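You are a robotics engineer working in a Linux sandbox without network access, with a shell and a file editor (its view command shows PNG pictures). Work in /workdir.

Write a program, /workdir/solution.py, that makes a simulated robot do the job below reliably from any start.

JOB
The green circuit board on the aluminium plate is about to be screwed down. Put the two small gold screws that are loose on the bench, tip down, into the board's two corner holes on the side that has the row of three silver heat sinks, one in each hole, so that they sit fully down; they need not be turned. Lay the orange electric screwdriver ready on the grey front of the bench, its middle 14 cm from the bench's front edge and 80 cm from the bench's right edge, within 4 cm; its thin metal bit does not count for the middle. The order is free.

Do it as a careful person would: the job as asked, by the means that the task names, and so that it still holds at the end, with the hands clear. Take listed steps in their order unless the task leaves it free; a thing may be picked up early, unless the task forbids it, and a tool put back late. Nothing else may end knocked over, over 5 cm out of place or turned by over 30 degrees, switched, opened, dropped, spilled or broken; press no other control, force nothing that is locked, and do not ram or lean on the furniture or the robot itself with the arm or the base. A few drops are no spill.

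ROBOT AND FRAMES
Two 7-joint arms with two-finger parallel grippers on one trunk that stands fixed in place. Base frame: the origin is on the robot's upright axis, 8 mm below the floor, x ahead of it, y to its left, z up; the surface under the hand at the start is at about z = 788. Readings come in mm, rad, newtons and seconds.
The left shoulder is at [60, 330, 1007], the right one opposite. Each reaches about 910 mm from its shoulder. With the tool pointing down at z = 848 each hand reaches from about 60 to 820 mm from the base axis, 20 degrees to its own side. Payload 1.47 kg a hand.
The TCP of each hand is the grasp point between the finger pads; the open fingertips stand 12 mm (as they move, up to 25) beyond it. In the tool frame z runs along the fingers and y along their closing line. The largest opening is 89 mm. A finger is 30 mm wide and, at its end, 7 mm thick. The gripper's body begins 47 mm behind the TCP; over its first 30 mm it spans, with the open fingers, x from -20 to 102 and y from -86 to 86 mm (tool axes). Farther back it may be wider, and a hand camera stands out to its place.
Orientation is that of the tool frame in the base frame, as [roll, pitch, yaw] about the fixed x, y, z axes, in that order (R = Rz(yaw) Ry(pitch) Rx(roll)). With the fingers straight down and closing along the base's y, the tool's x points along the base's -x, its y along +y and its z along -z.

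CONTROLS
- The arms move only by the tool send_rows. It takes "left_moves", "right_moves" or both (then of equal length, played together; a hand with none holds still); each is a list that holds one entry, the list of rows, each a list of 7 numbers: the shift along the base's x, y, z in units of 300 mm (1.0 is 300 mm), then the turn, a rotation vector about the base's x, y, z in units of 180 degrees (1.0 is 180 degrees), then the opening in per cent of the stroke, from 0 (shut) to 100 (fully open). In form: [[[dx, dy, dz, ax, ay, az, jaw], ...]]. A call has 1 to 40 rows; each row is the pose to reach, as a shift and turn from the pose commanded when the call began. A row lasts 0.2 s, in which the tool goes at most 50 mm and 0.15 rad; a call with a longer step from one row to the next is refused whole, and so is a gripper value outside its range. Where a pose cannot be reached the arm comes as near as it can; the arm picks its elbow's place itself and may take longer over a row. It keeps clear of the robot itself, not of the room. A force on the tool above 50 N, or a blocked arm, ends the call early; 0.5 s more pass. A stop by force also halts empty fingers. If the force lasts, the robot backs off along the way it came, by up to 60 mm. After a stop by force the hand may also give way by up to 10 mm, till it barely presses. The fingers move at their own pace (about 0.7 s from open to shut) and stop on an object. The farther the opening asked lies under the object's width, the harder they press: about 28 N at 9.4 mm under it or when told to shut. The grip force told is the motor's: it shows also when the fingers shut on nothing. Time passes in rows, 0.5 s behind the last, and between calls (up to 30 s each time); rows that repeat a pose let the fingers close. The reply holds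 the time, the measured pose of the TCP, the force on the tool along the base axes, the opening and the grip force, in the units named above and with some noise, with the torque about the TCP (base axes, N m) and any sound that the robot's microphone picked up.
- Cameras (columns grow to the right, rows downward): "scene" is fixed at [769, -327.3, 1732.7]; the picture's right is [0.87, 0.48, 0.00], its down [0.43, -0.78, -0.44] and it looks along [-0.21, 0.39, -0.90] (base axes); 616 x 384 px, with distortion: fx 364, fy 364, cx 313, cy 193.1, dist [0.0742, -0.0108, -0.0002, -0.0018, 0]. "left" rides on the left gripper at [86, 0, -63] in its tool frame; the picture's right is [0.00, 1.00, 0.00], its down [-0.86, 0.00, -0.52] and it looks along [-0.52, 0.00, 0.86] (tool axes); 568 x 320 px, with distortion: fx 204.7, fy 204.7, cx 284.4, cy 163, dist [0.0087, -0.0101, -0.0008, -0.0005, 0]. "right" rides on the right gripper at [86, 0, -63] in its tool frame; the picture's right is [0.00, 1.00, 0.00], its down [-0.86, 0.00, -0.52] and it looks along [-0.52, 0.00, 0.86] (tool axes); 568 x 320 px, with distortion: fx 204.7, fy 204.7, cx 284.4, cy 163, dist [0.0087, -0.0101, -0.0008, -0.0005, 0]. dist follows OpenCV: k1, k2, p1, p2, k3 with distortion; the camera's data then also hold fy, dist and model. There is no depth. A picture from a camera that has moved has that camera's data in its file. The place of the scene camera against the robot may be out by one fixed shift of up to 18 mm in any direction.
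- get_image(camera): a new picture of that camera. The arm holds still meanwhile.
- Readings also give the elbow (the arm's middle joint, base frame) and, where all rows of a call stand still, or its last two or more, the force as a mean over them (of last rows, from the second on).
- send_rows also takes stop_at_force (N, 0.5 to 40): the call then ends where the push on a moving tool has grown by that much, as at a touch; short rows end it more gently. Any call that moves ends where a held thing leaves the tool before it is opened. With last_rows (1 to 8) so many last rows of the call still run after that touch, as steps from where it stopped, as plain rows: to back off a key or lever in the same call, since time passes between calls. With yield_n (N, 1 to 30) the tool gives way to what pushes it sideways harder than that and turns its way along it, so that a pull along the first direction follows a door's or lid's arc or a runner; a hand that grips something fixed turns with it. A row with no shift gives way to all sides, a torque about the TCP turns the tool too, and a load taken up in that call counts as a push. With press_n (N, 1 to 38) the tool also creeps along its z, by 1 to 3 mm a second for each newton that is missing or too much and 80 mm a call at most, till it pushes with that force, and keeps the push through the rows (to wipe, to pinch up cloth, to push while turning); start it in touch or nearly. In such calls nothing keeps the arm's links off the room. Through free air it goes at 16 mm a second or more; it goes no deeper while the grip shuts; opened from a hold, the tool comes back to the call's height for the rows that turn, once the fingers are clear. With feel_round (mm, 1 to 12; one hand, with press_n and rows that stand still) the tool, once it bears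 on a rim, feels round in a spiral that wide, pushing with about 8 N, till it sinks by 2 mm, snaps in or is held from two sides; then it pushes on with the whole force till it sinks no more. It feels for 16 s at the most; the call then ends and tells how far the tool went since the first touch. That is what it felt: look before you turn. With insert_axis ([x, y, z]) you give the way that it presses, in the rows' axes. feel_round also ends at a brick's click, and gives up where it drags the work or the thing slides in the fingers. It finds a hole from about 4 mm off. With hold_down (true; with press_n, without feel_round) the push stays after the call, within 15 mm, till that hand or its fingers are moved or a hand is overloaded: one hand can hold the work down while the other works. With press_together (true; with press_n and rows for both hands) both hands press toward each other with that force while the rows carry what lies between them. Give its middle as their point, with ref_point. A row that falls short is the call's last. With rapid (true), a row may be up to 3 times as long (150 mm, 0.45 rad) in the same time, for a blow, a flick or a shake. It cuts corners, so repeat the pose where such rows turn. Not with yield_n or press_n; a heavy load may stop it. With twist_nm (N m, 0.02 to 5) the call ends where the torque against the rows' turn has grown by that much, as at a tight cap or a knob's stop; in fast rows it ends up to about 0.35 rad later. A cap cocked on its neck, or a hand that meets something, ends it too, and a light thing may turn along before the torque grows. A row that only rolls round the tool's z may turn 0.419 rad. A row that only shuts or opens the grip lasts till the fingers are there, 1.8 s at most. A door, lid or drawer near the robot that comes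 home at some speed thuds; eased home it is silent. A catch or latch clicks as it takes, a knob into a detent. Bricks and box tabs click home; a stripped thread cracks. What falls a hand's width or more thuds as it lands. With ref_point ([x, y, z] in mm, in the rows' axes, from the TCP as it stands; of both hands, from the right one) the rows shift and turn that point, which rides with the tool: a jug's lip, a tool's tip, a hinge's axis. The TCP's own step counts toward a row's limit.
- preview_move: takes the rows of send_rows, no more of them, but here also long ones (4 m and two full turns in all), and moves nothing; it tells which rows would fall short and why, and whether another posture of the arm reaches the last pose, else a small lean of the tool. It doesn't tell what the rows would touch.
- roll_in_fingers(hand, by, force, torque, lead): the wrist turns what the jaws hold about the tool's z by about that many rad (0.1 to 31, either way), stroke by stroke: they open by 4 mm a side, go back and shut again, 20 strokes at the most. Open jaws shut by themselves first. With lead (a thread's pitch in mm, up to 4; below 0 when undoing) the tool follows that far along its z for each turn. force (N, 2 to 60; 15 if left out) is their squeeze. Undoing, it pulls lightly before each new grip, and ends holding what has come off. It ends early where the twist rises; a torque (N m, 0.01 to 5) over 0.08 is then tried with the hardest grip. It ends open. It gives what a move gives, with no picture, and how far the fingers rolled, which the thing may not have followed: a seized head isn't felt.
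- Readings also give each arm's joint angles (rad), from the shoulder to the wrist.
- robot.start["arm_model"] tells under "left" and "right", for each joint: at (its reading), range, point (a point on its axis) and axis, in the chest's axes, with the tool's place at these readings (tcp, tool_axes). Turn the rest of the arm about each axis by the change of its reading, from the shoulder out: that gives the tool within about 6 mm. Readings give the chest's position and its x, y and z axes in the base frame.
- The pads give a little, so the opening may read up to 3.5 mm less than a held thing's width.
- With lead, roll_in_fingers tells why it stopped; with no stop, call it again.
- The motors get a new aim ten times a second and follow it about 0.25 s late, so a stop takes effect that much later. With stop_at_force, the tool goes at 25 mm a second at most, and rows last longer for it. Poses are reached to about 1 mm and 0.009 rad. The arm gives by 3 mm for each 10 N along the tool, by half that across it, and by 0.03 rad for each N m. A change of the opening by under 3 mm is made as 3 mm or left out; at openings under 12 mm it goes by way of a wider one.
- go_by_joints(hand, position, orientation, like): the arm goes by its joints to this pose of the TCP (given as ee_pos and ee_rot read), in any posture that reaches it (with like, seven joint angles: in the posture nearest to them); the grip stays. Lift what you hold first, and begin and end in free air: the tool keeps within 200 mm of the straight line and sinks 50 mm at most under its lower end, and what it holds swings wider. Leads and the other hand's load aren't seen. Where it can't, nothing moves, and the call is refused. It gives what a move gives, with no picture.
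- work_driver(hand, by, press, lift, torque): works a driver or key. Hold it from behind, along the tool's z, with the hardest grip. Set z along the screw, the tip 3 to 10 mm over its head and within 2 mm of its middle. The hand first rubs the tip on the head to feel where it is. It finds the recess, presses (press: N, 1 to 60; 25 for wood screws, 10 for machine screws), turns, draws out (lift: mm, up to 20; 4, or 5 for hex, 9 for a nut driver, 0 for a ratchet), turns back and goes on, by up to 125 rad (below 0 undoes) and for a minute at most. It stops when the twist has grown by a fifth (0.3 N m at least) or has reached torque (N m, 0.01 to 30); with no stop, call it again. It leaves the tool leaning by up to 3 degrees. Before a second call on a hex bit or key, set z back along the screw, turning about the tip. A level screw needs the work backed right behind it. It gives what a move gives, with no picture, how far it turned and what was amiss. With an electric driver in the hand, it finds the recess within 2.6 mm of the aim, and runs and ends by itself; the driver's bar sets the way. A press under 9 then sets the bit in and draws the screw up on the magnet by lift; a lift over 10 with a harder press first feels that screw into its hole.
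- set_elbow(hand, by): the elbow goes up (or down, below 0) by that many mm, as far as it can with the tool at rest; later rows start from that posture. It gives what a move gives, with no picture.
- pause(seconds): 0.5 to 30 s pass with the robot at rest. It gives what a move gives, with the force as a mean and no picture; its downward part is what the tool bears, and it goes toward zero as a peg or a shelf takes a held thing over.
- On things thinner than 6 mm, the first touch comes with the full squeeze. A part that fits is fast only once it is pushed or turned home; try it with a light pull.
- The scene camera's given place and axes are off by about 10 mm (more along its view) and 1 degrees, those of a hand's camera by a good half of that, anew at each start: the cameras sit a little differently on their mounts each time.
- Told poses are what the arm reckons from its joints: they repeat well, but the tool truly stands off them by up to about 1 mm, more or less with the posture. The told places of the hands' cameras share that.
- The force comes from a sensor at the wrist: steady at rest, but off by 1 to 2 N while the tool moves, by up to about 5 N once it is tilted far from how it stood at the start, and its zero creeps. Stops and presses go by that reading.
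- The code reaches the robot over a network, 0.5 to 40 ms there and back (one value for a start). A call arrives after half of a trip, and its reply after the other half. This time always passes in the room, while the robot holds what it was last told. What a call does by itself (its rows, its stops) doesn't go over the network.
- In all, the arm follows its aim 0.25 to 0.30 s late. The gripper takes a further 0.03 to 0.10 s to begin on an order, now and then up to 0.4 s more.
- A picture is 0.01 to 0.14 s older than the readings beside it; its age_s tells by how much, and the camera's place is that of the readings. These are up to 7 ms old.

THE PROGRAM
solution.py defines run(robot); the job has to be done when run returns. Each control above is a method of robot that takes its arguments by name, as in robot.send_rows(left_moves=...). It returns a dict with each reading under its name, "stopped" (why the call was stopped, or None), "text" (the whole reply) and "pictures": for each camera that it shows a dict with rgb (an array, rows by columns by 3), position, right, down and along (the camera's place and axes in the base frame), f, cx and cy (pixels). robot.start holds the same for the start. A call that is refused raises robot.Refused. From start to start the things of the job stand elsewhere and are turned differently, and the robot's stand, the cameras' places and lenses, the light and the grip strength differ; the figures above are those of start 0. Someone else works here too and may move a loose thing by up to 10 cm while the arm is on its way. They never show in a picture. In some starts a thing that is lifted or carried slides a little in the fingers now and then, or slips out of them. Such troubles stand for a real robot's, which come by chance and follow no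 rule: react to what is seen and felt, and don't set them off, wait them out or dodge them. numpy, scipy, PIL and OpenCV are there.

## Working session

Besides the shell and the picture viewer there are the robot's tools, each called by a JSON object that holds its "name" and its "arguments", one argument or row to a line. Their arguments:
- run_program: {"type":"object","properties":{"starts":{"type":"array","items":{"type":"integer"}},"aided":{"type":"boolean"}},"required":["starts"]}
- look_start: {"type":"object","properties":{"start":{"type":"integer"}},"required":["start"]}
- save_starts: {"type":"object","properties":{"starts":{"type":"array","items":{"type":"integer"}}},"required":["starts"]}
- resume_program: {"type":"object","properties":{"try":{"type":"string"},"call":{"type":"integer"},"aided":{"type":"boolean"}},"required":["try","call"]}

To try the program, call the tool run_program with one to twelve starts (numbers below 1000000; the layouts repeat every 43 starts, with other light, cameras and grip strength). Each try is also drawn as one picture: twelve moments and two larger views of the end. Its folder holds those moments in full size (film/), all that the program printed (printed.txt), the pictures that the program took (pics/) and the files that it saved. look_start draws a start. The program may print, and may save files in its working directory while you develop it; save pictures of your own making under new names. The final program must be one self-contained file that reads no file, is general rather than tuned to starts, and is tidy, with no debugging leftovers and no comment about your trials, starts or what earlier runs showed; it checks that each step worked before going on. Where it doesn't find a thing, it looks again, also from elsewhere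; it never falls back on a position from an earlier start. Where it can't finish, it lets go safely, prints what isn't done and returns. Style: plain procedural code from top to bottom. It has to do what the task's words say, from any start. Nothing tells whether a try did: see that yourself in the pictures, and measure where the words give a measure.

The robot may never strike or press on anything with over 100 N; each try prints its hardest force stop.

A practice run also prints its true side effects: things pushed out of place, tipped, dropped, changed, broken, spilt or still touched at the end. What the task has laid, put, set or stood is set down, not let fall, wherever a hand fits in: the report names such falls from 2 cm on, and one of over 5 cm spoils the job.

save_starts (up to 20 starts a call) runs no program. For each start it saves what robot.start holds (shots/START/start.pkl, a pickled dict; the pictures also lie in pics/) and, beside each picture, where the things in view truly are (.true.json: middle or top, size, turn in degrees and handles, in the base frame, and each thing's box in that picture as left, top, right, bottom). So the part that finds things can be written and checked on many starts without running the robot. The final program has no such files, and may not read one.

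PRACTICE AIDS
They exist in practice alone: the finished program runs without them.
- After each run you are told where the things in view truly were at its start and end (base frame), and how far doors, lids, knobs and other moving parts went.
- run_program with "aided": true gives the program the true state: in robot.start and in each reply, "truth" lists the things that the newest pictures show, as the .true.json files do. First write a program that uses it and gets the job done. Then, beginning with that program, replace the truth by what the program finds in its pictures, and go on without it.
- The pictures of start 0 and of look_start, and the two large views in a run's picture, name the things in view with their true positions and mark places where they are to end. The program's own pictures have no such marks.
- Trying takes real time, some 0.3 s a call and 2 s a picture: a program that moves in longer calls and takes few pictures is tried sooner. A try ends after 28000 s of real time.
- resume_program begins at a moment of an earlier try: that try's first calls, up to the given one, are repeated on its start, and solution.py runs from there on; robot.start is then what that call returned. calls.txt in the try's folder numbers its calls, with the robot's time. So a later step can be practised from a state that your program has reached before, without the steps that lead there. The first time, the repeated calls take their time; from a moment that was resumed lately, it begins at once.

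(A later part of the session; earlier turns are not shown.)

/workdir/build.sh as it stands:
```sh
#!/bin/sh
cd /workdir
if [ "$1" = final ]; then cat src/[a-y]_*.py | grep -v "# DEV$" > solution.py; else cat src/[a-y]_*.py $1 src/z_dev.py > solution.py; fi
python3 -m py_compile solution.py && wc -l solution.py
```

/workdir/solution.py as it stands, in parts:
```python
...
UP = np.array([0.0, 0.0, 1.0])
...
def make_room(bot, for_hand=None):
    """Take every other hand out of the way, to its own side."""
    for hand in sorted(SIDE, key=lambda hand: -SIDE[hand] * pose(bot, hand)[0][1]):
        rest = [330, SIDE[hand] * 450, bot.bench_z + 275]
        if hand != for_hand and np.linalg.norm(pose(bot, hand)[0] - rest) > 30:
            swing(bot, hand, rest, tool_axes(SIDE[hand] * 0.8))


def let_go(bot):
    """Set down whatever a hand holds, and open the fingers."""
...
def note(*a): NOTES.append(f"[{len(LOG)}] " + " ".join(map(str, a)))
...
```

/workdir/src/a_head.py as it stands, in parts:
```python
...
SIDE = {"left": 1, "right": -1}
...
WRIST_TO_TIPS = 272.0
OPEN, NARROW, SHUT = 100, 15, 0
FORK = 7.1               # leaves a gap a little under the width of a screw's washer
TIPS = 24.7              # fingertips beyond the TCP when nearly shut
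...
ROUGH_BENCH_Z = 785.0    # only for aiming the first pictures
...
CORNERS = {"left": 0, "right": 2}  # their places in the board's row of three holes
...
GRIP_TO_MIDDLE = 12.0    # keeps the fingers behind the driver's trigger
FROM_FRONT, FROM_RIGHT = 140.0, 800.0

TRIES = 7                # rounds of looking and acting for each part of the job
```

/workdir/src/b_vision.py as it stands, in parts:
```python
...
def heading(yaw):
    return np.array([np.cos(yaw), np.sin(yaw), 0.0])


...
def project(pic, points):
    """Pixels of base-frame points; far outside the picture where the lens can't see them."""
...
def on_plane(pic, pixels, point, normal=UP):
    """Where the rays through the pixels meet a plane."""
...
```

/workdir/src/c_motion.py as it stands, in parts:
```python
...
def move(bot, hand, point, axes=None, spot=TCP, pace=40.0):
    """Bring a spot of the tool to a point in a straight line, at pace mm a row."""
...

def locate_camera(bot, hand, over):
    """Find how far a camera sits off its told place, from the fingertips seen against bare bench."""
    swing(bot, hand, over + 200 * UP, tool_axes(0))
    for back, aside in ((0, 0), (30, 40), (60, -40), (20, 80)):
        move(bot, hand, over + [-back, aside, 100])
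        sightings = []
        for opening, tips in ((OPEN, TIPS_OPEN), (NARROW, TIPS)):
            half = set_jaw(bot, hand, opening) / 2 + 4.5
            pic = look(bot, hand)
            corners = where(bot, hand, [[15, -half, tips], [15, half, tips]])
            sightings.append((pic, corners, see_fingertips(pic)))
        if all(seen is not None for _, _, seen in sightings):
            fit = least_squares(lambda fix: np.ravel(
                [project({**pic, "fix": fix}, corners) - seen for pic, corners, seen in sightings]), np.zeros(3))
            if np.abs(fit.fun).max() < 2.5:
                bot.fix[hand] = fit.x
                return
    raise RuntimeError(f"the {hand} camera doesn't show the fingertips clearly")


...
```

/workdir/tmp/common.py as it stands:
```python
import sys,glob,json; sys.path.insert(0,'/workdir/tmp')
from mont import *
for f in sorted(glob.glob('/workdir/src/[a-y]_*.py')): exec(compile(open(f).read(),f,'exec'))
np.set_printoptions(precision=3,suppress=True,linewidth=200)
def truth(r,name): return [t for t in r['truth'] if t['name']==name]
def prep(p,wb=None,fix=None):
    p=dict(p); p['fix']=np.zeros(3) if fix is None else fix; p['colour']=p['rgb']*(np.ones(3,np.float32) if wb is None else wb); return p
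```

{"name": "run_program", "arguments": {
  "starts": [215,216,217,218,227,228,229,230,231,232,233,234],
  "aided": true
}}

```text
start 215: the program ran to its end; ended at 357 s after 257 calls; force stops 0; side effects: none; picture: runs/037_start215/film.png
truly, at the start (base frame, mm): near left screw hole top [707.0, 196.0, 787.0], turned -94.0 degrees; near right screw hole top [704.0, 29.0, 787.0], turned -94.0 degrees; electric screwdriver middle [589.0, -227.0, 799.0], turned -95.0 degrees; grey bench front top [480.0, 275.0, 777.0], turned -94.0 degrees; direction switch middle [586.0, -223.0, 824.0], slid to 0.0 (shut 0.0, open 9.0); torque ring middle [596.0, -126.0, 799.0], turned to -0.0 degrees (shut -60.0, open 60.0); screwdriver bit middle [600.0, -85.0, 799.0], turned to -0.0 degrees (shut 0.0, open 360.0); screwdriver trigger middle [616.0, -183.0, 799.0], turned to -0.0 degrees (shut 0.0, open 6.0); bright blue parts bin middle [683.0, 506.0, 800.0], turned -96.0 degrees; power board middle [778.0, 111.0, 817.0], turned -91.0 degrees; dark blue parts bin middle [757.0, 494.0, 797.0], turned -96.0 degrees
truly, at the end (base frame, mm): board screw middle [707.0, 196.0, 786.0], turned -98.0 degrees; near left screw hole top [707.0, 196.0, 787.0], turned -94.0 degrees; board screw middle [704.0, 29.0, 786.0], turned -83.0 degrees; near right screw hole top [704.0, 29.0, 787.0], turned -94.0 degrees; electric screwdriver middle [472.0, 2.0, 799.0], turned -94.0 degrees; grey bench front top [480.0, 275.0, 777.0], turned -94.0 degrees; screwdriver bit middle [480.0, 145.0, 799.0], turned to 0.0 degrees (shut 0.0, open 360.0); bright blue parts bin middle [683.0, 506.0, 800.0], turned -96.0 degrees
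truly, parts that move: direction switch slides from 0 (shut) to 9 (open) mm: 0 at the start, 0 to 0 on the way, 0 at the end; torque ring turns from -60 (shut) to 60 (open) degrees: -0 at the start, -0 to -0 on the way, -0 at the end; screwdriver bit turns from 0 (shut) to 360 (open) degrees: -0 at the start, -0 to -0 on the way, 0 at the end; screwdriver trigger turns from 0 (shut) to 6 (open) degrees: -0 at the start, -0 to -0 on the way, -0 at the end; air screwdriver bit turns from 0 (shut) to 360 (open) degrees: 0 at the start, 0 to 0 on the way, 0 at the end; air screwdriver lever turns from 0 (shut) to 6 (open) degrees: -0 at the start, -0 to -0 on the way, -0 at the end

start 216: the program ran to its end; ended at 369 s after 267 calls; force stops 0; side effects: none; picture: runs/037_start216/film.png
truly, at the start (base frame, mm): board screw middle [462.0, 110.0, 784.0], turned -97.0 degrees; near left screw hole top [643.0, -4.0, 795.0], turned -97.0 degrees; board screw middle [443.0, -59.0, 784.0], turned -97.0 degrees; near right screw hole top [632.0, -171.0, 795.0], turned -97.0 degrees; electric screwdriver middle [503.0, -321.0, 808.0], turned -87.0 degrees; grey bench front top [419.0, 84.0, 786.0], turned -97.0 degrees; direction switch middle [500.0, -317.0, 832.0], slid to 0.0 (shut 0.0, open 9.0); screwdriver trigger middle [523.0, -273.0, 808.0], turned to -0.0 degrees (shut 0.0, open 6.0); torque ring middle [494.0, -220.0, 808.0], turned to -0.0 degrees (shut -60.0, open 60.0); screwdriver bit middle [492.0, -179.0, 808.0], turned to -0.0 degrees (shut 0.0, open 360.0); air screwdriver bit middle [689.0, -318.0, 794.0], turned to 0.0 degrees (shut 0.0, open 360.0); aluminium chassis plate middle [727.0, -118.0, 833.0], turned -94.0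 degrees; thermistor wire middle [774.0, -206.0, 841.0]; power board middle [710.0, -92.0, 825.0], turned -94.0 degrees; sensor lead middle [768.0, -287.0, 801.0]; sensor lead middle [769.0, -283.0, 801.0]
truly, at the end (base frame, mm): board screw middle [643.0, -4.0, 794.0], turned -114.0 degrees; near left screw hole top [643.0, -4.0, 795.0], turned -97.0 degrees; board screw middle [632.0, -171.0, 794.0], turned -109.0 degrees; near right screw hole top [632.0, -171.0, 795.0], turned -97.0 degrees; electric screwdriver middle [397.0, -190.0, 808.0], turned -97.0 degrees; grey bench front top [419.0, 84.0, 786.0], turned -97.0 degrees; screwdriver trigger middle [424.0, -146.0, 808.0], turned to -0.0 degrees (shut 0.0, open 6.0); bright blue parts bin middle [632.0, 306.0, 809.0], turned -99.0 degrees; torque ring middle [406.0, -90.0, 808.0], turned to -0.0 degrees (shut -60.0, open 60.0)
truly, parts that move: direction switch slides from 0 (shut) to 9 (open) mm: 0 at the start, 0 to 0 on the way, 0 at the end; screwdriver trigger turns from 0 (shut) to 6 (open) degrees: -0 at the start, -0 to -0 on the way, -0 at the end; torque ring turns from -60 (shut) to 60 (open) degrees: -0 at the start, -0 to -0 on the way, -0 at the end; screwdriver bit turns from 0 (shut) to 360 (open) degrees: -0 at the start, -0 to -0 on the way, 0 at the end; air screwdriver bit turns from 0 (shut) to 360 (open) degrees: 0 at the start, 0 to 0 on the way, 0 at the end; air screwdriver lever turns from 0 (shut) to 6 (open) degrees: -0 at the start, -0 to -0 on the way, -0 at the end

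start 217: the program ran to its end; ended at 320 s after 241 calls; force stops 0; side effects: none; picture: runs/037_start217/film.png
truly, at the start (base frame, mm): board screw middle [407.0, 150.0, 777.0], turned -93.0 degrees; near left screw hole top [593.0, 47.0, 788.0], turned -93.0 degrees; board screw middle [397.0, -19.0, 777.0], turned -93.0 degrees; near right screw hole top [592.0, -120.0, 788.0], turned -93.0 degrees; electric screwdriver middle [482.0, -292.0, 801.0], turned -94.0 degrees; grey bench front top [365.0, 123.0, 779.0], turned -93.0 degrees; direction switch middle [479.0, -288.0, 825.0], slid to 0.0 (shut 0.0, open 9.0); torque ring middle [486.0, -191.0, 801.0], turned to -0.0 degrees (shut -60.0, open 60.0); screwdriver trigger middle [507.0, -247.0, 801.0], turned to -0.0 degrees (shut 0.0, open 6.0); screwdriver bit middle [489.0, -150.0, 801.0], turned to -0.0 degrees (shut 0.0, open 360.0); power board middle [665.0, -37.0, 818.0], turned -90.0 degrees; bright blue parts bin middle [565.0, 356.0, 802.0], turned -95.0 degrees; dark blue parts bin middle [640.0, 345.0, 799.0], turned -95.0 degrees; air screwdriver bit middle [657.0, -264.0, 787.0], turned to 0.0 degrees (shut 0.0, open 360.0); aluminium chassis plate middle [684.0, -62.0, 826.0], turned -90.0 degrees; dark green screw box middle [720.0, 315.0, 805.0], turned -95.0 degrees
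truly, at the end (base frame, mm): board screw middle [593.0, 47.0, 787.0], turned -112.0 degrees; near left screw hole top [593.0, 47.0, 788.0], turned -93.0 degrees; board screw middle [592.0, -120.0, 787.0], turned -98.0 degrees; near right screw hole top [592.0, -120.0, 788.0], turned -93.0 degrees; electric screwdriver middle [362.0, -147.0, 801.0], turned -94.0 degrees; grey bench front top [365.0, 123.0, 779.0], turned -93.0 degrees; bright blue parts bin middle [565.0, 356.0, 802.0], turned -95.0 degrees; dark blue parts bin middle [640.0, 345.0, 799.0], turned -95.0 degrees; screwdriver trigger middle [387.0, -102.0, 801.0], turned to -0.0 degrees (shut 0.0, open 6.0); screwdriver cord middle [586.0, -675.0, 784.0]
truly, parts that move: direction switch slides from 0 (shut) to 9 (open) mm: 0 at the start, 0 to 0 on the way, 0 at the end; torque ring turns from -60 (shut) to 60 (open) degrees: -0 at the start, -0 to -0 on the way, 0 at the end; screwdriver trigger turns from 0 (shut) to 6 (open) degrees: -0 at the start, -0 to -0 on the way, -0 at the end; screwdriver bit turns from 0 (shut) to 360 (open) degrees: -0 at the start, -0 to -0 on the way, -0 at the end; air screwdriver bit turns from 0 (shut) to 360 (open) degrees: 0 at the start, 0 to 0 on the way, 0 at the end

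start 218: the program ran to its end; ended at 373 s after 264 calls; force stops 0; side effects: none; picture: runs/037_start218/film.png
truly, at the start (base frame, mm): near left screw hole top [658.0, 315.0, 794.0], turned -85.0 degrees; near right screw hole top [682.0, 150.0, 794.0], turned -85.0 degrees; electric screwdriver middle [657.0, -109.0, 807.0], turned -136.0 degrees; grey bench front top [421.0, 356.0, 785.0], turned -85.0 degrees; bright blue parts bin middle [583.0, 616.0, 808.0], turned -87.0 degrees; screwdriver trigger middle [706.0, -92.0, 807.0], turned to -0.0 degrees (shut 0.0, open 6.0); torque ring middle [727.0, -36.0, 807.0], turned to 0.0 degrees (shut -60.0, open 60.0); power board middle [742.0, 243.0, 824.0], turned -82.0 degrees; dark blue parts bin middle [658.0, 617.0, 805.0], turned -86.0 degrees
truly, at the end (base frame, mm): board screw middle [658.0, 315.0, 793.0], turned -103.0 degrees; near left screw hole top [658.0, 315.0, 794.0], turned -85.0 degrees; board screw middle [682.0, 150.0, 793.0], turned -97.0 degrees; near right screw hole top [682.0, 150.0, 794.0], turned -85.0 degrees; electric screwdriver middle [456.0, 85.0, 807.0], turned -85.0 degrees; grey bench front top [421.0, 356.0, 785.0], turned -85.0 degrees; screwdriver bit middle [441.0, 227.0, 807.0], turned to -0.0 degrees (shut 0.0, open 360.0); torque ring middle [444.0, 186.0, 807.0], turned to 0.0 degrees (shut -60.0, open 60.0); bright blue parts bin middle [583.0, 616.0, 808.0], turned -87.0 degrees; screwdriver trigger middle [474.0, 134.0, 807.0], turned to -0.0 degrees (shut 0.0, open 6.0)
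truly, parts that move: screwdriver trigger turns from 0 (shut) to 6 (open) degrees: -0 at the start, -0 to -0 on the way, -0 at the end; torque ring turns from -60 (shut) to 60 (open) degrees: 0 at the start, 0 to 0 on the way, 0 at the end; screwdriver bit turns from 0 (shut) to 360 (open) degrees: -0 at the start, -0 to -0 on the way, -0 at the end; air screwdriver bit turns from 0 (shut) to 360 (open) degrees: 0 at the start, 0 to 0 on the way, 0 at the end; direction switch slides from 0 (shut) to 9 (open) mm: 0 at the start, 0 to 0 on the way, 0 at the end; air screwdriver lever turns from 0 (shut) to 6 (open) degrees: -0 at the start, -0 to -0 on the way, -0 at the end

start 227: the program ran to its end; ended at 412 s after 298 calls; force stops 0; side effects: none; picture: runs/037_start227/film.png
truly, at the start (base frame, mm): near left screw hole top [698.0, 113.0, 796.0], turned -93.0 degrees; near right screw hole top [697.0, -54.0, 796.0], turned -93.0 degrees; electric screwdriver middle [594.0, -306.0, 809.0], turned -135.0 degrees; grey bench front top [469.0, 187.0, 787.0], turned -93.0 degrees; direction switch middle [595.0, -301.0, 833.0], slid to 0.0 (shut 0.0, open 9.0); screwdriver trigger middle [643.0, -288.0, 809.0], turned to -0.0 degrees (shut 0.0, open 6.0); torque ring middle [663.0, -232.0, 809.0], turned to 0.0 degrees (shut -60.0, open 60.0); screwdriver bit middle [693.0, -203.0, 809.0], turned to -0.0 degrees (shut 0.0, open 360.0); air screwdriver bit middle [764.0, -198.0, 795.0], turned to 0.0 degrees (shut 0.0, open 360.0); bright blue parts bin middle [667.0, 421.0, 810.0], turned -95.0 degrees; aluminium chassis plate middle [789.0, 5.0, 835.0], turned -90.0 degrees; power board middle [770.0, 29.0, 826.0], turned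 -90.0 degrees
truly, at the end (base frame, mm): board screw middle [698.0, 112.0, 796.0], turned -108.0 degrees; near left screw hole top [698.0, 113.0, 796.0], turned -93.0 degrees; board screw middle [697.0, -55.0, 796.0], turned -100.0 degrees; near right screw hole top [697.0, -54.0, 796.0], turned -93.0 degrees; electric screwdriver middle [465.0, -81.0, 809.0], turned -93.0 degrees; grey bench front top [469.0, 187.0, 787.0], turned -93.0 degrees; bright blue parts bin middle [667.0, 421.0, 810.0], turned -95.0 degrees
truly, parts that move: direction switch slides from 0 (shut) to 9 (open) mm: 0 at the start, 0 to 0 on the way, 0 at the end; screwdriver trigger turns from 0 (shut) to 6 (open) degrees: -0 at the start, -0 to -0 on the way, -0 at the end; torque ring turns from -60 (shut) to 60 (open) degrees: 0 at the start, 0 to 0 on the way, 0 at the end; screwdriver bit turns from 0 (shut) to 360 (open) degrees: -0 at the start, -0 to -0 on the way, -0 at the end; air screwdriver bit turns from 0 (shut) to 360 (open) degrees: 0 at the start, 0 to 0 on the way, 0 at the end; air screwdriver lever turns from 0 (shut) to 6 (open) degrees: -0 at the start, -0 to -0 on the way, -0 at the end

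start 228: the program ran to its end; ended at 331 s after 241 calls; force stops 0; side effects: none; picture: runs/037_start228/film.png
truly, at the start (base frame, mm): near left screw hole top [665.0, 149.0, 794.0], turned -85.0 degrees; near right screw hole top [689.0, -16.0, 794.0], turned -85.0 degrees; electric screwdriver middle [648.0, -283.0, 806.0], turned -114.0 degrees; grey bench front top [429.0, 191.0, 784.0], turned -85.0 degrees; torque ring middle [686.0, -190.0, 806.0], turned to -0.0 degrees (shut -60.0, open 60.0); screwdriver trigger middle [687.0, -250.0, 806.0], turned to -0.0 degrees (shut 0.0, open 6.0); screwdriver bit middle [703.0, -152.0, 806.0], turned to -0.0 degrees (shut 0.0, open 360.0)
truly, at the end (base frame, mm): board screw middle [665.0, 149.0, 793.0], turned -84.0 degrees; near left screw hole top [665.0, 149.0, 794.0], turned -85.0 degrees; board screw middle [689.0, -17.0, 793.0], turned -88.0 degrees; near right screw hole top [689.0, -16.0, 794.0], turned -85.0 degrees; electric screwdriver middle [461.0, -76.0, 806.0], turned -85.0 degrees; grey bench front top [429.0, 191.0, 784.0], turned -85.0 degrees; bright blue parts bin middle [592.0, 451.0, 807.0], turned -87.0 degrees; dark blue parts bin middle [667.0, 451.0, 804.0], turned -86.0 degrees; white screw pot middle [596.0, 687.0, 801.0], turned -85.0 degrees
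truly, parts that move: torque ring turns from -60 (shut) to 60 (open) degrees: -0 at the start, -0 to -0 on the way, -0 at the end; screwdriver trigger turns from 0 (shut) to 6 (open) degrees: -0 at the start, -0 to -0 on the way, -0 at the end; screwdriver bit turns from 0 (shut) to 360 (open) degrees: -0 at the start, -0 to -0 on the way, 0 at the end; direction switch slides from 0 (shut) to 9 (open) mm: 0 at the start, 0 to 0 on the way, 0 at the end; air screwdriver bit turns from 0 (shut) to 360 (open) degrees: 0 at the start, 0 to 0 on the way, 0 at the end; air screwdriver lever turns from 0 (shut) to 6 (open) degrees: -0 at the start, -0 to -0 on the way, -0 at the end

start 229: the program ran to its end; ended at 366 s after 275 calls; force stops 0; side effects: none; picture: runs/037_start229/film.png
truly, at the start (base frame, mm): near left screw hole top [656.0, 274.0, 781.0], turned -86.0 degrees; near right screw hole top [675.0, 108.0, 781.0], turned -86.0 degrees; electric screwdriver middle [558.0, -65.0, 794.0], turned -112.0 degrees; grey bench front top [420.0, 322.0, 772.0], turned -86.0 degrees; direction switch middle [557.0, -60.0, 818.0], slid to 0.0 (shut 0.0, open 9.0); screwdriver trigger middle [596.0, -30.0, 794.0], turned to -0.0 degrees (shut 0.0, open 6.0); torque ring middle [593.0, 30.0, 794.0], turned to -0.0 degrees (shut -60.0, open 60.0); screwdriver bit middle [609.0, 68.0, 794.0], turned to -0.0 degrees (shut 0.0, open 360.0)
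truly, at the end (base frame, mm): board screw middle [656.0, 274.0, 781.0], turned -98.0 degrees; near left screw hole top [656.0, 274.0, 781.0], turned -86.0 degrees; board screw middle [675.0, 108.0, 781.0], turned -90.0 degrees; near right screw hole top [675.0, 108.0, 781.0], turned -86.0 degrees; electric screwdriver middle [451.0, 52.0, 794.0], turned -87.0 degrees; grey bench front top [420.0, 322.0, 772.0], turned -86.0 degrees; screwdriver bit middle [440.0, 194.0, 794.0], turned to -0.0 degrees (shut 0.0, open 360.0); bright blue parts bin middle [590.0, 577.0, 795.0], turned -88.0 degrees; torque ring middle [442.0, 152.0, 794.0], turned to 0.0 degrees (shut -60.0, open 60.0); dark blue parts bin middle [665.0, 576.0, 792.0], turned -88.0 degrees
truly, parts that move: direction switch slides from 0 (shut) to 9 (open) mm: 0 at the start, 0 to 0 on the way, 0 at the end; screwdriver trigger turns from 0 (shut) to 6 (open) degrees: -0 at the start, -0 to -0 on the way, -0 at the end; torque ring turns from -60 (shut) to 60 (open) degrees: -0 at the start, -0 to -0 on the way, 0 at the end; screwdriver bit turns from 0 (shut) to 360 (open) degrees: -0 at the start, -0 to -0 on the way, -0 at the end; air screwdriver bit turns from 0 (shut) to 360 (open) degrees: 0 at the start, 0 to 0 on the way, 0 at the end

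start 230: the program ran to its end; ended at 375 s after 261 calls; force stops 0; side effects: none; picture: runs/037_start230/film.png
truly, at the start (base frame, mm): near left screw hole top [719.0, 99.0, 783.0], turned -97.0 degrees; near right screw hole top [707.0, -67.0, 783.0], turned -97.0 degrees; electric screwdriver middle [578.0, -277.0, 796.0], turned -168.0 degrees; grey bench front top [496.0, 189.0, 774.0], turned -97.0 degrees; direction switch middle [582.0, -273.0, 820.0], slid to 0.0 (shut 0.0, open 9.0); screwdriver trigger middle [629.0, -289.0, 796.0], turned to -0.0 degrees (shut 0.0, open 6.0); torque ring middle [677.0, -253.0, 796.0], turned to 0.0 degrees (shut -60.0, open 60.0); screwdriver bit middle [717.0, -244.0, 796.0], turned to -0.0 degrees (shut 0.0, open 360.0); air screwdriver bit middle [764.0, -215.0, 782.0], turned to 0.0 degrees (shut 0.0, open 360.0); power board middle [785.0, 11.0, 813.0], turned -94.0 degrees
truly, at the end (base frame, mm): board screw middle [719.0, 99.0, 782.0], turned -101.0 degrees; near left screw hole top [719.0, 99.0, 783.0], turned -97.0 degrees; board screw middle [707.0, -67.0, 782.0], turned -103.0 degrees; near right screw hole top [707.0, -67.0, 783.0], turned -97.0 degrees; electric screwdriver middle [473.0, -76.0, 796.0], turned -97.0 degrees; grey bench front top [496.0, 189.0, 774.0], turned -97.0 degrees
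truly, parts that move: direction switch slides from 0 (shut) to 9 (open) mm: 0 at the start, 0 to 0 on the way, 0 at the end; screwdriver trigger turns from 0 (shut) to 6 (open) degrees: -0 at the start, -0 to -0 on the way, -0 at the end; torque ring turns from -60 (shut) to 60 (open) degrees: 0 at the start, 0 to 0 on the way, 0 at the end; screwdriver bit turns from 0 (shut) to 360 (open) degrees: -0 at the start, -0 to -0 on the way, -0 at the end; air screwdriver bit turns from 0 (shut) to 360 (open) degrees: 0 at the start, 0 to 0 on the way, 0 at the end; air screwdriver lever turns from 0 (shut) to 6 (open) degrees: -0 at the start, -0 to -0 on the way, -0 at the end

start 231: the program ran to its end; ended at 333 s after 237 calls; force stops 0; side effects: none; picture: runs/037_start231/film.png
truly, at the start (base frame, mm): near left screw hole top [680.0, 151.0, 783.0], turned -85.0 degrees; near right screw hole top [703.0, -14.0, 783.0], turned -85.0 degrees; electric screwdriver middle [647.0, -297.0, 796.0], turned -156.0 degrees; grey bench front top [443.0, 193.0, 774.0], turned -85.0 degrees; direction switch middle [649.0, -293.0, 820.0], slid to 0.0 (shut 0.0, open 9.0); screwdriver trigger middle [699.0, -298.0, 796.0], turned to -0.0 degrees (shut 0.0, open 6.0); torque ring middle [738.0, -253.0, 796.0], turned to 0.0 degrees (shut -60.0, open 60.0); power board middle [763.0, 79.0, 813.0], turned -82.0 degrees; bright blue parts bin middle [606.0, 453.0, 797.0], turned -87.0 degrees; screwdriver bit middle [775.0, -237.0, 796.0], turned to -0.0 degrees (shut 0.0, open 360.0)
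truly, at the end (base frame, mm): board screw middle [680.0, 152.0, 782.0], turned -89.0 degrees; near left screw hole top [680.0, 151.0, 783.0], turned -85.0 degrees; board screw middle [703.0, -14.0, 782.0], turned -92.0 degrees; near right screw hole top [703.0, -14.0, 783.0], turned -85.0 degrees; electric screwdriver middle [479.0, -72.0, 796.0], turned -85.0 degrees; grey bench front top [443.0, 193.0, 774.0], turned -85.0 degrees; bright blue parts bin middle [606.0, 453.0, 797.0], turned -87.0 degrees; dark blue parts bin middle [681.0, 454.0, 794.0], turned -86.0 degrees
truly, parts that move: direction switch slides from 0 (shut) to 9 (open) mm: 0 at the start, 0 to 0 on the way, 0 at the end; screwdriver trigger turns from 0 (shut) to 6 (open) degrees: -0 at the start, -0 to -0 on the way, -0 at the end; torque ring turns from -60 (shut) to 60 (open) degrees: 0 at the start, 0 to 0 on the way, 0 at the end; screwdriver bit turns from 0 (shut) to 360 (open) degrees: -0 at the start, -0 to -0 on the way, -0 at the end; air screwdriver bit turns from 0 (shut) to 360 (open) degrees: 0 at the start, 0 to 0 on the way, 0 at the end; air screwdriver lever turns from 0 (shut) to 6 (open) degrees: -0 at the start, -0 to -0 on the way, -0 at the end

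start 232: the program ran to its end; ended at 389 s after 272 calls; force stops 0; side effects: none; picture: runs/037_start232/film.png
truly, at the start (base frame, mm): near left screw hole top [660.0, 120.0, 787.0], turned -92.0 degrees; near right screw hole top [663.0, -47.0, 787.0], turned -92.0 degrees; electric screwdriver middle [608.0, -303.0, 800.0], turned -132.0 degrees; grey bench front top [430.0, 190.0, 778.0], turned -92.0 degrees; direction switch middle [608.0, -298.0, 824.0], slid to 0.0 (shut 0.0, open 9.0); screwdriver trigger middle [656.0, -283.0, 800.0], turned to -0.0 degrees (shut 0.0, open 6.0); torque ring middle [673.0, -226.0, 800.0], turned to -0.0 degrees (shut -60.0, open 60.0); screwdriver bit middle [701.0, -196.0, 800.0], turned to -0.0 degrees (shut 0.0, open 360.0); power board middle [734.0, 38.0, 817.0], turned -89.0 degrees; bright blue parts bin middle [624.0, 428.0, 801.0], turned -94.0 degrees; air screwdriver bit middle [732.0, -189.0, 786.0], turned to 0.0 degrees (shut 0.0, open 360.0); dark blue parts bin middle [699.0, 419.0, 798.0], turned -93.0 degrees; aluminium chassis plate middle [753.0, 14.0, 825.0], turned -89.0 degrees
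truly, at the end (base frame, mm): board screw middle [660.0, 120.0, 786.0], turned -102.0 degrees; near left screw hole top [660.0, 120.0, 787.0], turned -92.0 degrees; board screw middle [663.0, -47.0, 786.0], turned -114.0 degrees; near right screw hole top [663.0, -47.0, 787.0], turned -92.0 degrees; electric screwdriver middle [432.0, -80.0, 800.0], turned -92.0 degrees; grey bench front top [430.0, 190.0, 778.0], turned -92.0 degrees; bright blue parts bin middle [624.0, 428.0, 801.0], turned -94.0 degrees
truly, parts that move: direction switch slides from 0 (shut) to 9 (open) mm: 0 at the start, 0 to 0 on the way, 0 at the end; screwdriver trigger turns from 0 (shut) to 6 (open) degrees: -0 at the start, -0 to -0 on the way, -0 at the end; torque ring turns from -60 (shut) to 60 (open) degrees: -0 at the start, -0 to -0 on the way, 0 at the end; screwdriver bit turns from 0 (shut) to 360 (open) degrees: -0 at the start, -0 to -0 on the way, -0 at the end; air screwdriver bit turns from 0 (shut) to 360 (open) degrees: 0 at the start, 0 to 0 on the way, 0 at the end; air screwdriver lever turns from 0 (shut) to 6 (open) degrees: -0 at the start, -0 to -0 on the way, -0 at the end

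start 233: the program ran to its end; ended at 336 s after 252 calls; force stops 0; side effects: none; picture: runs/037_start233/film.png
truly, at the start (base frame, mm): near left screw hole top [645.0, 234.0, 796.0], turned -90.0 degrees; near right screw hole top [653.0, 67.0, 796.0], turned -90.0 degrees; electric screwdriver middle [543.0, -140.0, 809.0], turned -85.0 degrees; grey bench front top [414.0, 298.0, 787.0], turned -90.0 degrees; direction switch middle [540.0, -136.0, 833.0], slid to 0.0 (shut 0.0, open 9.0); torque ring middle [531.0, -40.0, 809.0], turned to -0.0 degrees (shut -60.0, open 60.0); screwdriver bit middle [528.0, 2.0, 809.0], turned to -0.0 degrees (shut 0.0, open 360.0); screwdriver trigger middle [561.0, -91.0, 809.0], turned to -0.0 degrees (shut 0.0, open 6.0); bright blue parts bin middle [601.0, 541.0, 810.0], turned -92.0 degrees; power board middle [722.0, 154.0, 826.0], turned -87.0 degrees; dark blue parts bin middle [676.0, 535.0, 807.0], turned -92.0 degrees; air screwdriver bit middle [726.0, -73.0, 795.0], turned to 0.0 degrees (shut 0.0, open 360.0); aluminium chassis plate middle [741.0, 130.0, 834.0], turned -87.0 degrees
truly, at the end (base frame, mm): board screw middle [645.0, 234.0, 795.0], turned -95.0 degrees; near left screw hole top [645.0, 234.0, 796.0], turned -90.0 degrees; board screw middle [653.0, 67.0, 795.0], turned -72.0 degrees; near right screw hole top [653.0, 67.0, 796.0], turned -90.0 degrees; electric screwdriver middle [421.0, 25.0, 809.0], turned -90.0 degrees; grey bench front top [414.0, 298.0, 787.0], turned -90.0 degrees; bright blue parts bin middle [601.0, 541.0, 810.0], turned -92.0 degrees; screwdriver bit middle [417.0, 167.0, 809.0], turned to 0.0 degrees (shut 0.0, open 360.0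); torque ring middle [417.0, 126.0, 809.0], turned to -0.0 degrees (shut -60.0, open 60.0); screwdriver cord middle [672.0, -490.0, 792.0]
truly, parts that move: direction switch slides from 0 (shut) to 9 (open) mm: 0 at the start, 0 to 0 on the way, 0 at the end; torque ring turns from -60 (shut) to 60 (open) degrees: -0 at the start, -0 to -0 on the way, -0 at the end; screwdriver bit turns from 0 (shut) to 360 (open) degrees: -0 at the start, -0 to -0 on the way, 0 at the end; screwdriver trigger turns from 0 (shut) to 6 (open) degrees: -0 at the start, -0 to -0 on the way, -0 at the end; air screwdriver bit turns from 0 (shut) to 360 (open) degrees: 0 at the start, 0 to 0 on the way, 0 at the end; air screwdriver lever turns from 0 (shut) to 6 (open) degrees: -0 at the start, -0 to -0 on the way, -0 at the end

start 234: the program ran to its end; ended at 558 s after 386 calls; force stops 0; side effects: none; picture: runs/037_start234/film.png
truly, at the start (base frame, mm): board screw middle [418.0, 153.0, 775.0], turned -93.0 degrees; near left screw hole top [605.0, 52.0, 786.0], turned -93.0 degrees; near right screw hole top [607.0, -115.0, 786.0], turned -93.0 degrees; electric screwdriver middle [520.0, -382.0, 799.0], turned -122.0 degrees; grey bench front top [376.0, 125.0, 777.0], turned -93.0 degrees; direction switch middle [519.0, -377.0, 823.0], slid to 0.0 (shut 0.0, open 9.0); torque ring middle [571.0, -295.0, 799.0], turned to -0.0 degrees (shut -60.0, open 60.0); screwdriver bit middle [593.0, -260.0, 799.0], turned to -0.0 degrees (shut 0.0, open 360.0); screwdriver trigger middle [564.0, -354.0, 799.0], turned to -0.0 degrees (shut 0.0, open 6.0); air screwdriver bit middle [674.0, -258.0, 785.0], turned to 0.0 degrees (shut 0.0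, open 360.0); aluminium chassis plate middle [697.0, -55.0, 824.0], turned -90.0 degrees; power board middle [678.0, -31.0, 816.0], turned -90.0 degrees; thermistor wire middle [750.0, -140.0, 832.0]; sensor lead middle [751.0, -221.0, 792.0]; sensor lead middle [751.0, -217.0, 792.0]; coiled air hose middle [817.0, -368.0, 1036.0]
truly, at the end (base frame, mm): board screw middle [605.0, 52.0, 785.0], turned -161.0 degrees; near left screw hole top [605.0, 52.0, 786.0], turned -93.0 degrees; board screw middle [606.0, -115.0, 785.0], turned -151.0 degrees; near right screw hole top [607.0, -115.0, 786.0], turned -93.0 degrees; electric screwdriver middle [382.0, -142.0, 799.0], turned -93.0 degrees; grey bench front top [376.0, 125.0, 777.0], turned -93.0 degrees; bright blue parts bin middle [573.0, 361.0, 800.0], turned -95.0 degrees; dark blue parts bin middle [647.0, 351.0, 797.0], turned -94.0 degrees; screwdriver trigger middle [406.0, -96.0, 799.0], turned to -0.0 degrees (shut 0.0, open 6.0); screwdriver cord middle [608.0, -670.0, 782.0]
truly, parts that move: direction switch slides from 0 (shut) to 9 (open) mm: 0 at the start, 0 to 0 on the way, 0 at the end; torque ring turns from -60 (shut) to 60 (open) degrees: -0 at the start, -0 to -0 on the way, 0 at the end; screwdriver bit turns from 0 (shut) to 360 (open) degrees: -0 at the start, -0 to -0 on the way, -0 at the end; screwdriver trigger turns from 0 (shut) to 6 (open) degrees: -0 at the start, -0 to -0 on the way, -0 at the end; air screwdriver bit turns from 0 (shut) to 360 (open) degrees: 0 at the start, 0 to 0 on the way, 0 at the end; air screwdriver lever turns from 0 (shut) to 6 (open) degrees: -0 at the start, -0 to -0 on the way, -0 at the end
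```

```bash
cd /workdir && python3 tmp/sum.py 037; cat runs/037_start234/notes.txt | cut -c1-150
```

```text
215: t=356 [0 0 -1]t0 [0 0 -1]t0 drv [9 7 0]t0 goal [7 5] slide [0.2,0.3] feel [2.0,2.2] seats 2
216: t=369 [0 0 -1]t0 [0 0 -1]t0 drv [7 5 0]t0 goal [5 2] slide [0.4,0.3] feel [2.2,1.9] seats 2
217: t=320 [0 0 -1]t0 [0 0 -1]t0 drv [11 10 0]t0 goal [7 10] slide [0.3,0.6] feel [2.3,2.3] seats 2
218: t=372 [0 0 -1]t0 [0 0 -1]t0 drv [8 7 0]t0 goal [4 5] slide [1.3,0.5] feel [2.1,2.2] seats 2
227: t=412 [0 -1 0]t0 [0 -1 0]t0 drv [8 12 0]t0 goal [4 10] slide [0.1,0.3] feel [2.0,1.9] seats 2
228: t=332 [0 0 -1]t0 [0 -1 -1]t0 drv [6 11 0]t0 goal [2 5] slide [0.0,0.7] feel [2.5,2.3] seats 2
229: t=366 [0 0 0]t0 [0 0 0]t0 drv [12 8 0]t0 goal [9 7] slide [0.2,0.2] feel [2.2,1.9] seats 2
230: t=375 [0 0 -1]t0 [0 0 -1]t0 drv [7 14 0]t0 goal [3 11] slide [0.5,0.5] feel [2.1,2.3] seats 2
231: t=333 [0 1 -1]t0 [0 0 -1]t0 drv [10 13 0]t0 goal [7 11] slide [1.0,0.2] feel [2.1,2.2] seats 2
232: t=388 [0 0 -1]t0 [0 0 -1]t0 drv [9 10 0]t0 goal [6 9] slide [0.2,0.0] feel [1.9,2.1] seats 2
233: t=336 [0 0 -1]t0 [0 0 -1]t0 drv [7 7 0]t0 goal [3 5] slide [1.1,0.7] feel [2.0,1.9] seats 2
234: t=558 [0 0 -1]t0 [-1 0 -1]t0 drv [16 13 0]t0 goal [12 10] slide [0.2,1.0,0.6] feel [2.0,2.3] seats 3
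     [252] TROUBLE the screw isn't tip down
[20] count_heat_sinks [] -> 3
[23] find_holes ['left'] -> ([[ 606.1 , 51.7 ,787.52], [ 606.1 ,-32.05,787.52], [ 606.1 , -115.3 ,787.52]])
[35] measure_hole ['left'] -> namespace(hand='left', place=([604.8 ,52.4 , 788.08]), axes=([[-1.,0.,0.], [ 0.,1.,0.], [-0.,0., -1.]]), seated=None, si
[38] choose_screw [] -> None
[43] choose_screw [] -> ([417.42, 152.14, 778.38])
[43] find_screw [] -> ([417.42, 152.14, 778.38])
[49] shank 1.04
[67] pinch_screw ['left'] -> ([-9.34,0., 24.7 ])
[71] see_slide [] -> np.float64(0.2210264787890739)
[122] seat_screw [] -> None
[130] feel_head [] -> np.float64(2.0198046354902317)
[159] measure_hole ['right'] -> namespace(hand='right', place=([ 606.3, -115. ,787.5]), axes=([[-1.,0.,0.], [ 0.,1.,0.], [-0.,0., -1.]]), seated=None,
[162] choose_screw [] -> None
[167] choose_screw [] -> ([409.84, -15.51, 777.8 ])
[167] find_screw [] -> ([409.84, -15.51, 777.8 ])
[173] shank 1.16
[182] pinch_screw ['right'] -> ([-10.12, 0.,24.7 ])
[186] see_slide [] -> np.float64(0.9989199246716165)
[239] seat_screw [] -> None
[242] choose_screw [] -> ([ 510.72, -160.01,777.8 ])
[248] shank 2.52
[252] TROUBLE the screw isn't tip down
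[260] choose_screw [] -> ([ 511.46, -154.59,777.8 ])
[266] shank 1.11
[280] pinch_screw ['right'] -> ([-9.4,0. , 24.7])
[284] see_slide [] -> np.float64(0.5883953251313883)
[318] seat_screw [] -> None
[326] feel_head [] -> np.float64(2.28004941330812)
[340] find_driver_place [] -> (([ 377.98, -144.76,799.]), np.float64(-0.047583103276983396))
[343] see_driver [] -> (([ 502.24, -372.61,799.]), np.float64(1.269270846014951))
[347] see_driver [] -> (([ 517.43, -382.71,799.]), np.float64(1.0124258982709688))
[350] see_driver [] -> (([ 516.79, -382.69,799.]), np.float64(1.0058243244898808))
[353] see_driver [] -> (([ 512.11, -388.78,799.]), np.float64(1.0058818725673961))
[365] see_driver [] -> (([ 379.61, -144.64,799.]), np.float64(1.5252885783395653))
```

View /workdir/runs/037_start234/film.png

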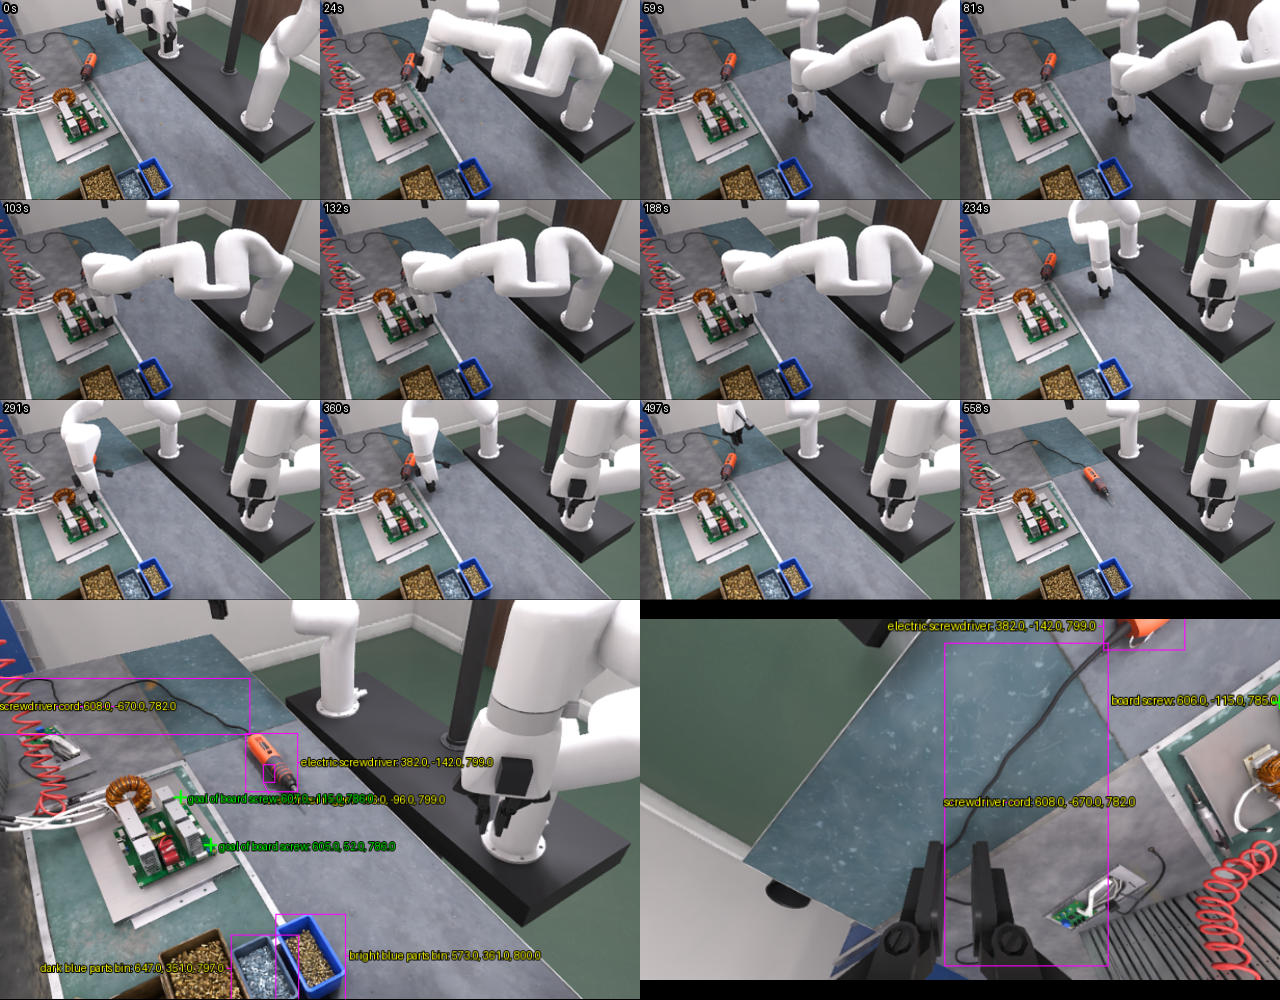

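```bash
cd /workdir && cat > src/f_run.py <<'EOF'


# ---------------------------------------------------------------- the job

def clear_hands(bot):
    make_room(bot)
    return True


def see_through(bot, tend, *arguments):
    """Repeat a part of the job till it is seen to be done. Gives None then, else what was amiss."""
    for _ in range(TRIES):
        try:
            if tend(bot, *arguments):
                return None
            trouble = "it wasn't seen to be in place"
        except (RuntimeError, bot.robot.Refused) as error:
            trouble = str(error)
            note("TROUBLE", trouble)  # DEV
            let_go(bot)
    return trouble


def run(robot):
    bot = SimpleNamespace(robot=robot, now=robot.start, jaw=dict.fromkeys(SIDE, OPEN), gain={}, fix={},
                          bench_z=ROUGH_BENCH_Z, row=None, holes={}, driver_place=None)
    troubles = {}
    for lap in range(3):  # the later laps check that all still holds, and mend what doesn't
        for corner in CORNERS:
            troubles[f"the screw for the {corner} corner hole"] = see_through(bot, tend_hole, corner)
        troubles["the electric driver"] = see_through(bot, tend_driver)
        if lap > 0 and not any(troubles.values()):
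            break
    troubles["taking the hands clear"] = see_through(bot, clear_hands)
    for name, trouble in troubles.items():
        if trouble:
            print(f"Not done: {name} ({trouble}).")
EOF
python3 - <<'EOF'
p='/workdir/src/a_head.py'; s=open(p).read()
s=s.replace("OPEN, NARROW, SHUT = 100, 15, 0\n","OPEN, NARROW, SHUT = 100, 15, 0  # openings in per cent\n")
s=s.replace("FROM_FRONT, FROM_RIGHT = 140.0, 800.0\n","FROM_FRONT, FROM_RIGHT = 140.0, 800.0  # the driver's place, from the bench's edges\n")
s=s.rstrip('\n')+'\n\n'
open(p,'w').write(s)
EOF
./build.sh final; awk 'length>110{print FILENAME": "FNR": "length": "$0}' solution.py; python3 -m pyflakes solution.py 2>&1 | head; python3 - <<'EOF'
import re,ast
s=open('/workdir/solution.py').read(); t=ast.parse(s)
names=[n.name for n in t.body if isinstance(n,ast.FunctionDef)]+[x.id for n in t.body if isinstance(n,ast.Assign) for x in ast.walk(n.targets[0]) if isinstance(x,ast.Name)]
print([n for n in names if len(re.findall(r'\b'+n+r'\b',s))<2])
print(re.findall(r'.*\n{4,}.*',s)); print([m for m in re.findall(r'.*\S\n{1,2}(?:def |# ---).*',s) if not m.startswith('#')])
EOF
sed -n 40,56p solution.py; grep -n "note(\|DEV\|open(\|pickle" solution.py
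```

```text
832 solution.py
solution.py: 232: 112:         if peak > 0.35 and 0 < mm < 2 and 15 < len(rows) * mm * mm < 130 and green - blue > 0.35 * (red - blue):
solution.py: 263: 113:     ends = np.percentile((on_plane(pic, pixels, grip + 2 * axes[:, 2], axes[:, 2]) - grip) @ axes[:, 0], [3, 97])
solution.py: 322: 113:     if (np.abs(depth - corner[0]) < 10).sum() * step < 350 or (np.abs(side - corner[1]) < 12).sum() * step < 150:
solution.py: 477: 113:                 [project({**pic, "fix": fix}, corners) - seen for pic, corners, seen in sightings]), np.zeros(3))
solution.py: 743: 118:     for ahead, aside, yaw in ((120, -60, -1.2), (0, 40, -1.5), (200, -200, -0.8), (60, -260, -1.5), (120, 120, -1.0)):
solution.py: 789: 112:     overshoot = max(0.0, (middle - place) @ heading(bench_yaw) - 50)  # drawn clear of the board before it turns
python3.13: No module named pyflakes
['run']
['    return level_axes(yaw) @ corner, yaw\n\n\n\n# ---------------------------------------------------------------- moving and looking']
[]
FORK_HEIGHT = 2.1        # fingertips that guide a screw's head, over the board
SEATED = 3.0             # the head of a screw that is fully down stands less high over the board
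DRIVER_RADIUS = 22.0
ORANGE_TO_MIDDLE = 42.0  # from the middle of the orange housing to that of the whole driver
GRIP_TO_MIDDLE = 12.0    # keeps the fingers behind the driver's trigger
FROM_FRONT, FROM_RIGHT = 140.0, 800.0  # the driver's place, from the bench's edges

TRIES = 7                # rounds of looking and acting for each part of the job


# ---------------------------------------------------------------- camera geometry
# A picture carries "fix": the shift from the camera's told place to its true one.

def heading(yaw):
    return np.array([np.cos(yaw), np.sin(yaw), 0.0])
```

```bash
cd /workdir && python3 - <<'EOF'
def sub(p,a,b):
    p='/workdir/src/'+p; s=open(p).read(); assert s.count(a)==1,(p,a); open(p,'w').write(s.replace(a,b))
sub('b_vision.py',"""        if peak > 0.35 and 0 < mm < 2 and 15 < len(rows) * mm * mm < 130 and green - blue > 0.35 * (red - blue):
""","""        yellow = peak > 0.35 and green - blue > 0.35 * (red - blue)
        if yellow and 0 < mm < 2 and 15 < len(rows) * mm * mm < 130:
""")
sub('b_vision.py',"""    ends = np.percentile((on_plane(pic, pixels, grip + 2 * axes[:, 2], axes[:, 2]) - grip) @ axes[:, 0], [3, 97])
    return abs(ends.mean())
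""","""    head = on_plane(pic, pixels, grip + 2 * axes[:, 2], axes[:, 2])
    return abs(np.percentile((head - grip) @ axes[:, 0], [3, 97]).mean())
""")
sub('b_vision.py',"""    if (np.abs(depth - corner[0]) < 10).sum() * step < 350 or (np.abs(side - corner[1]) < 12).sum() * step < 150:
""","""    on_front, on_right = np.abs(depth - corner[0]) < 10, np.abs(side - corner[1]) < 12
    if on_front.sum() * step < 350 or on_right.sum() * step < 150:
""")
sub('c_motion.py',"""            fit = least_squares(lambda fix: np.ravel(
                [project({**pic, "fix": fix}, corners) - seen for pic, corners, seen in sightings]), np.zeros(3))
""","""            fit = least_squares(pixel_errors, np.zeros(3), args=(sightings,))
""")
sub('c_motion.py',"""def locate_camera(bot""","""def pixel_errors(fix, sightings):
    return np.ravel([project({**pic, "fix": fix}, points) - seen for pic, points, seen in sightings])


def locate_camera(bot""")
sub('e_driver.py',"""    for ahead, aside, yaw in ((120, -60, -1.2), (0, 40, -1.5), (200, -200, -0.8), (60, -260, -1.5), (120, 120, -1.0)):
""","""    views = (120, -60, -1.2), (0, 40, -1.5), (200, -200, -0.8), (60, -260, -1.5), (120, 120, -1.0)
    for ahead, aside, yaw in views:
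""")
sub('e_driver.py',"""    overshoot = max(0.0, (middle - place) @ heading(bench_yaw) - 50)  # drawn clear of the board before it turns
    move(bot, hand, middle - overshoot * heading(bench_yaw) + 14 * UP, spot=grip, pace=15)
""","""    ahead = heading(bench_yaw)
    clear_of_board = middle - max(0.0, (middle - place) @ ahead - 50) * ahead
    move(bot, hand, clear_of_board + 14 * UP, spot=grip, pace=15)
""")
p='/workdir/src/b_vision.py'; s=open(p).read(); open(p,'w').write(s.rstrip('\n')+'\n')
EOF
head -c 20 src/c_motion.py | od -c | head -2; ./build.sh final; awk 'length>108{print FNR": "length": "$0}' solution.py; python3 -c "
import re; s=open('/workdir/solution.py').read(); print(re.findall(r'.*\n{4,}.*',s))"; ./build.sh
```

```text
0000000  \n  \n   #       -   -   -   -   -   -   -   -   -   -   -   -
0000020   -   -   -   -
838 solution.py
[]
880 solution.py
```

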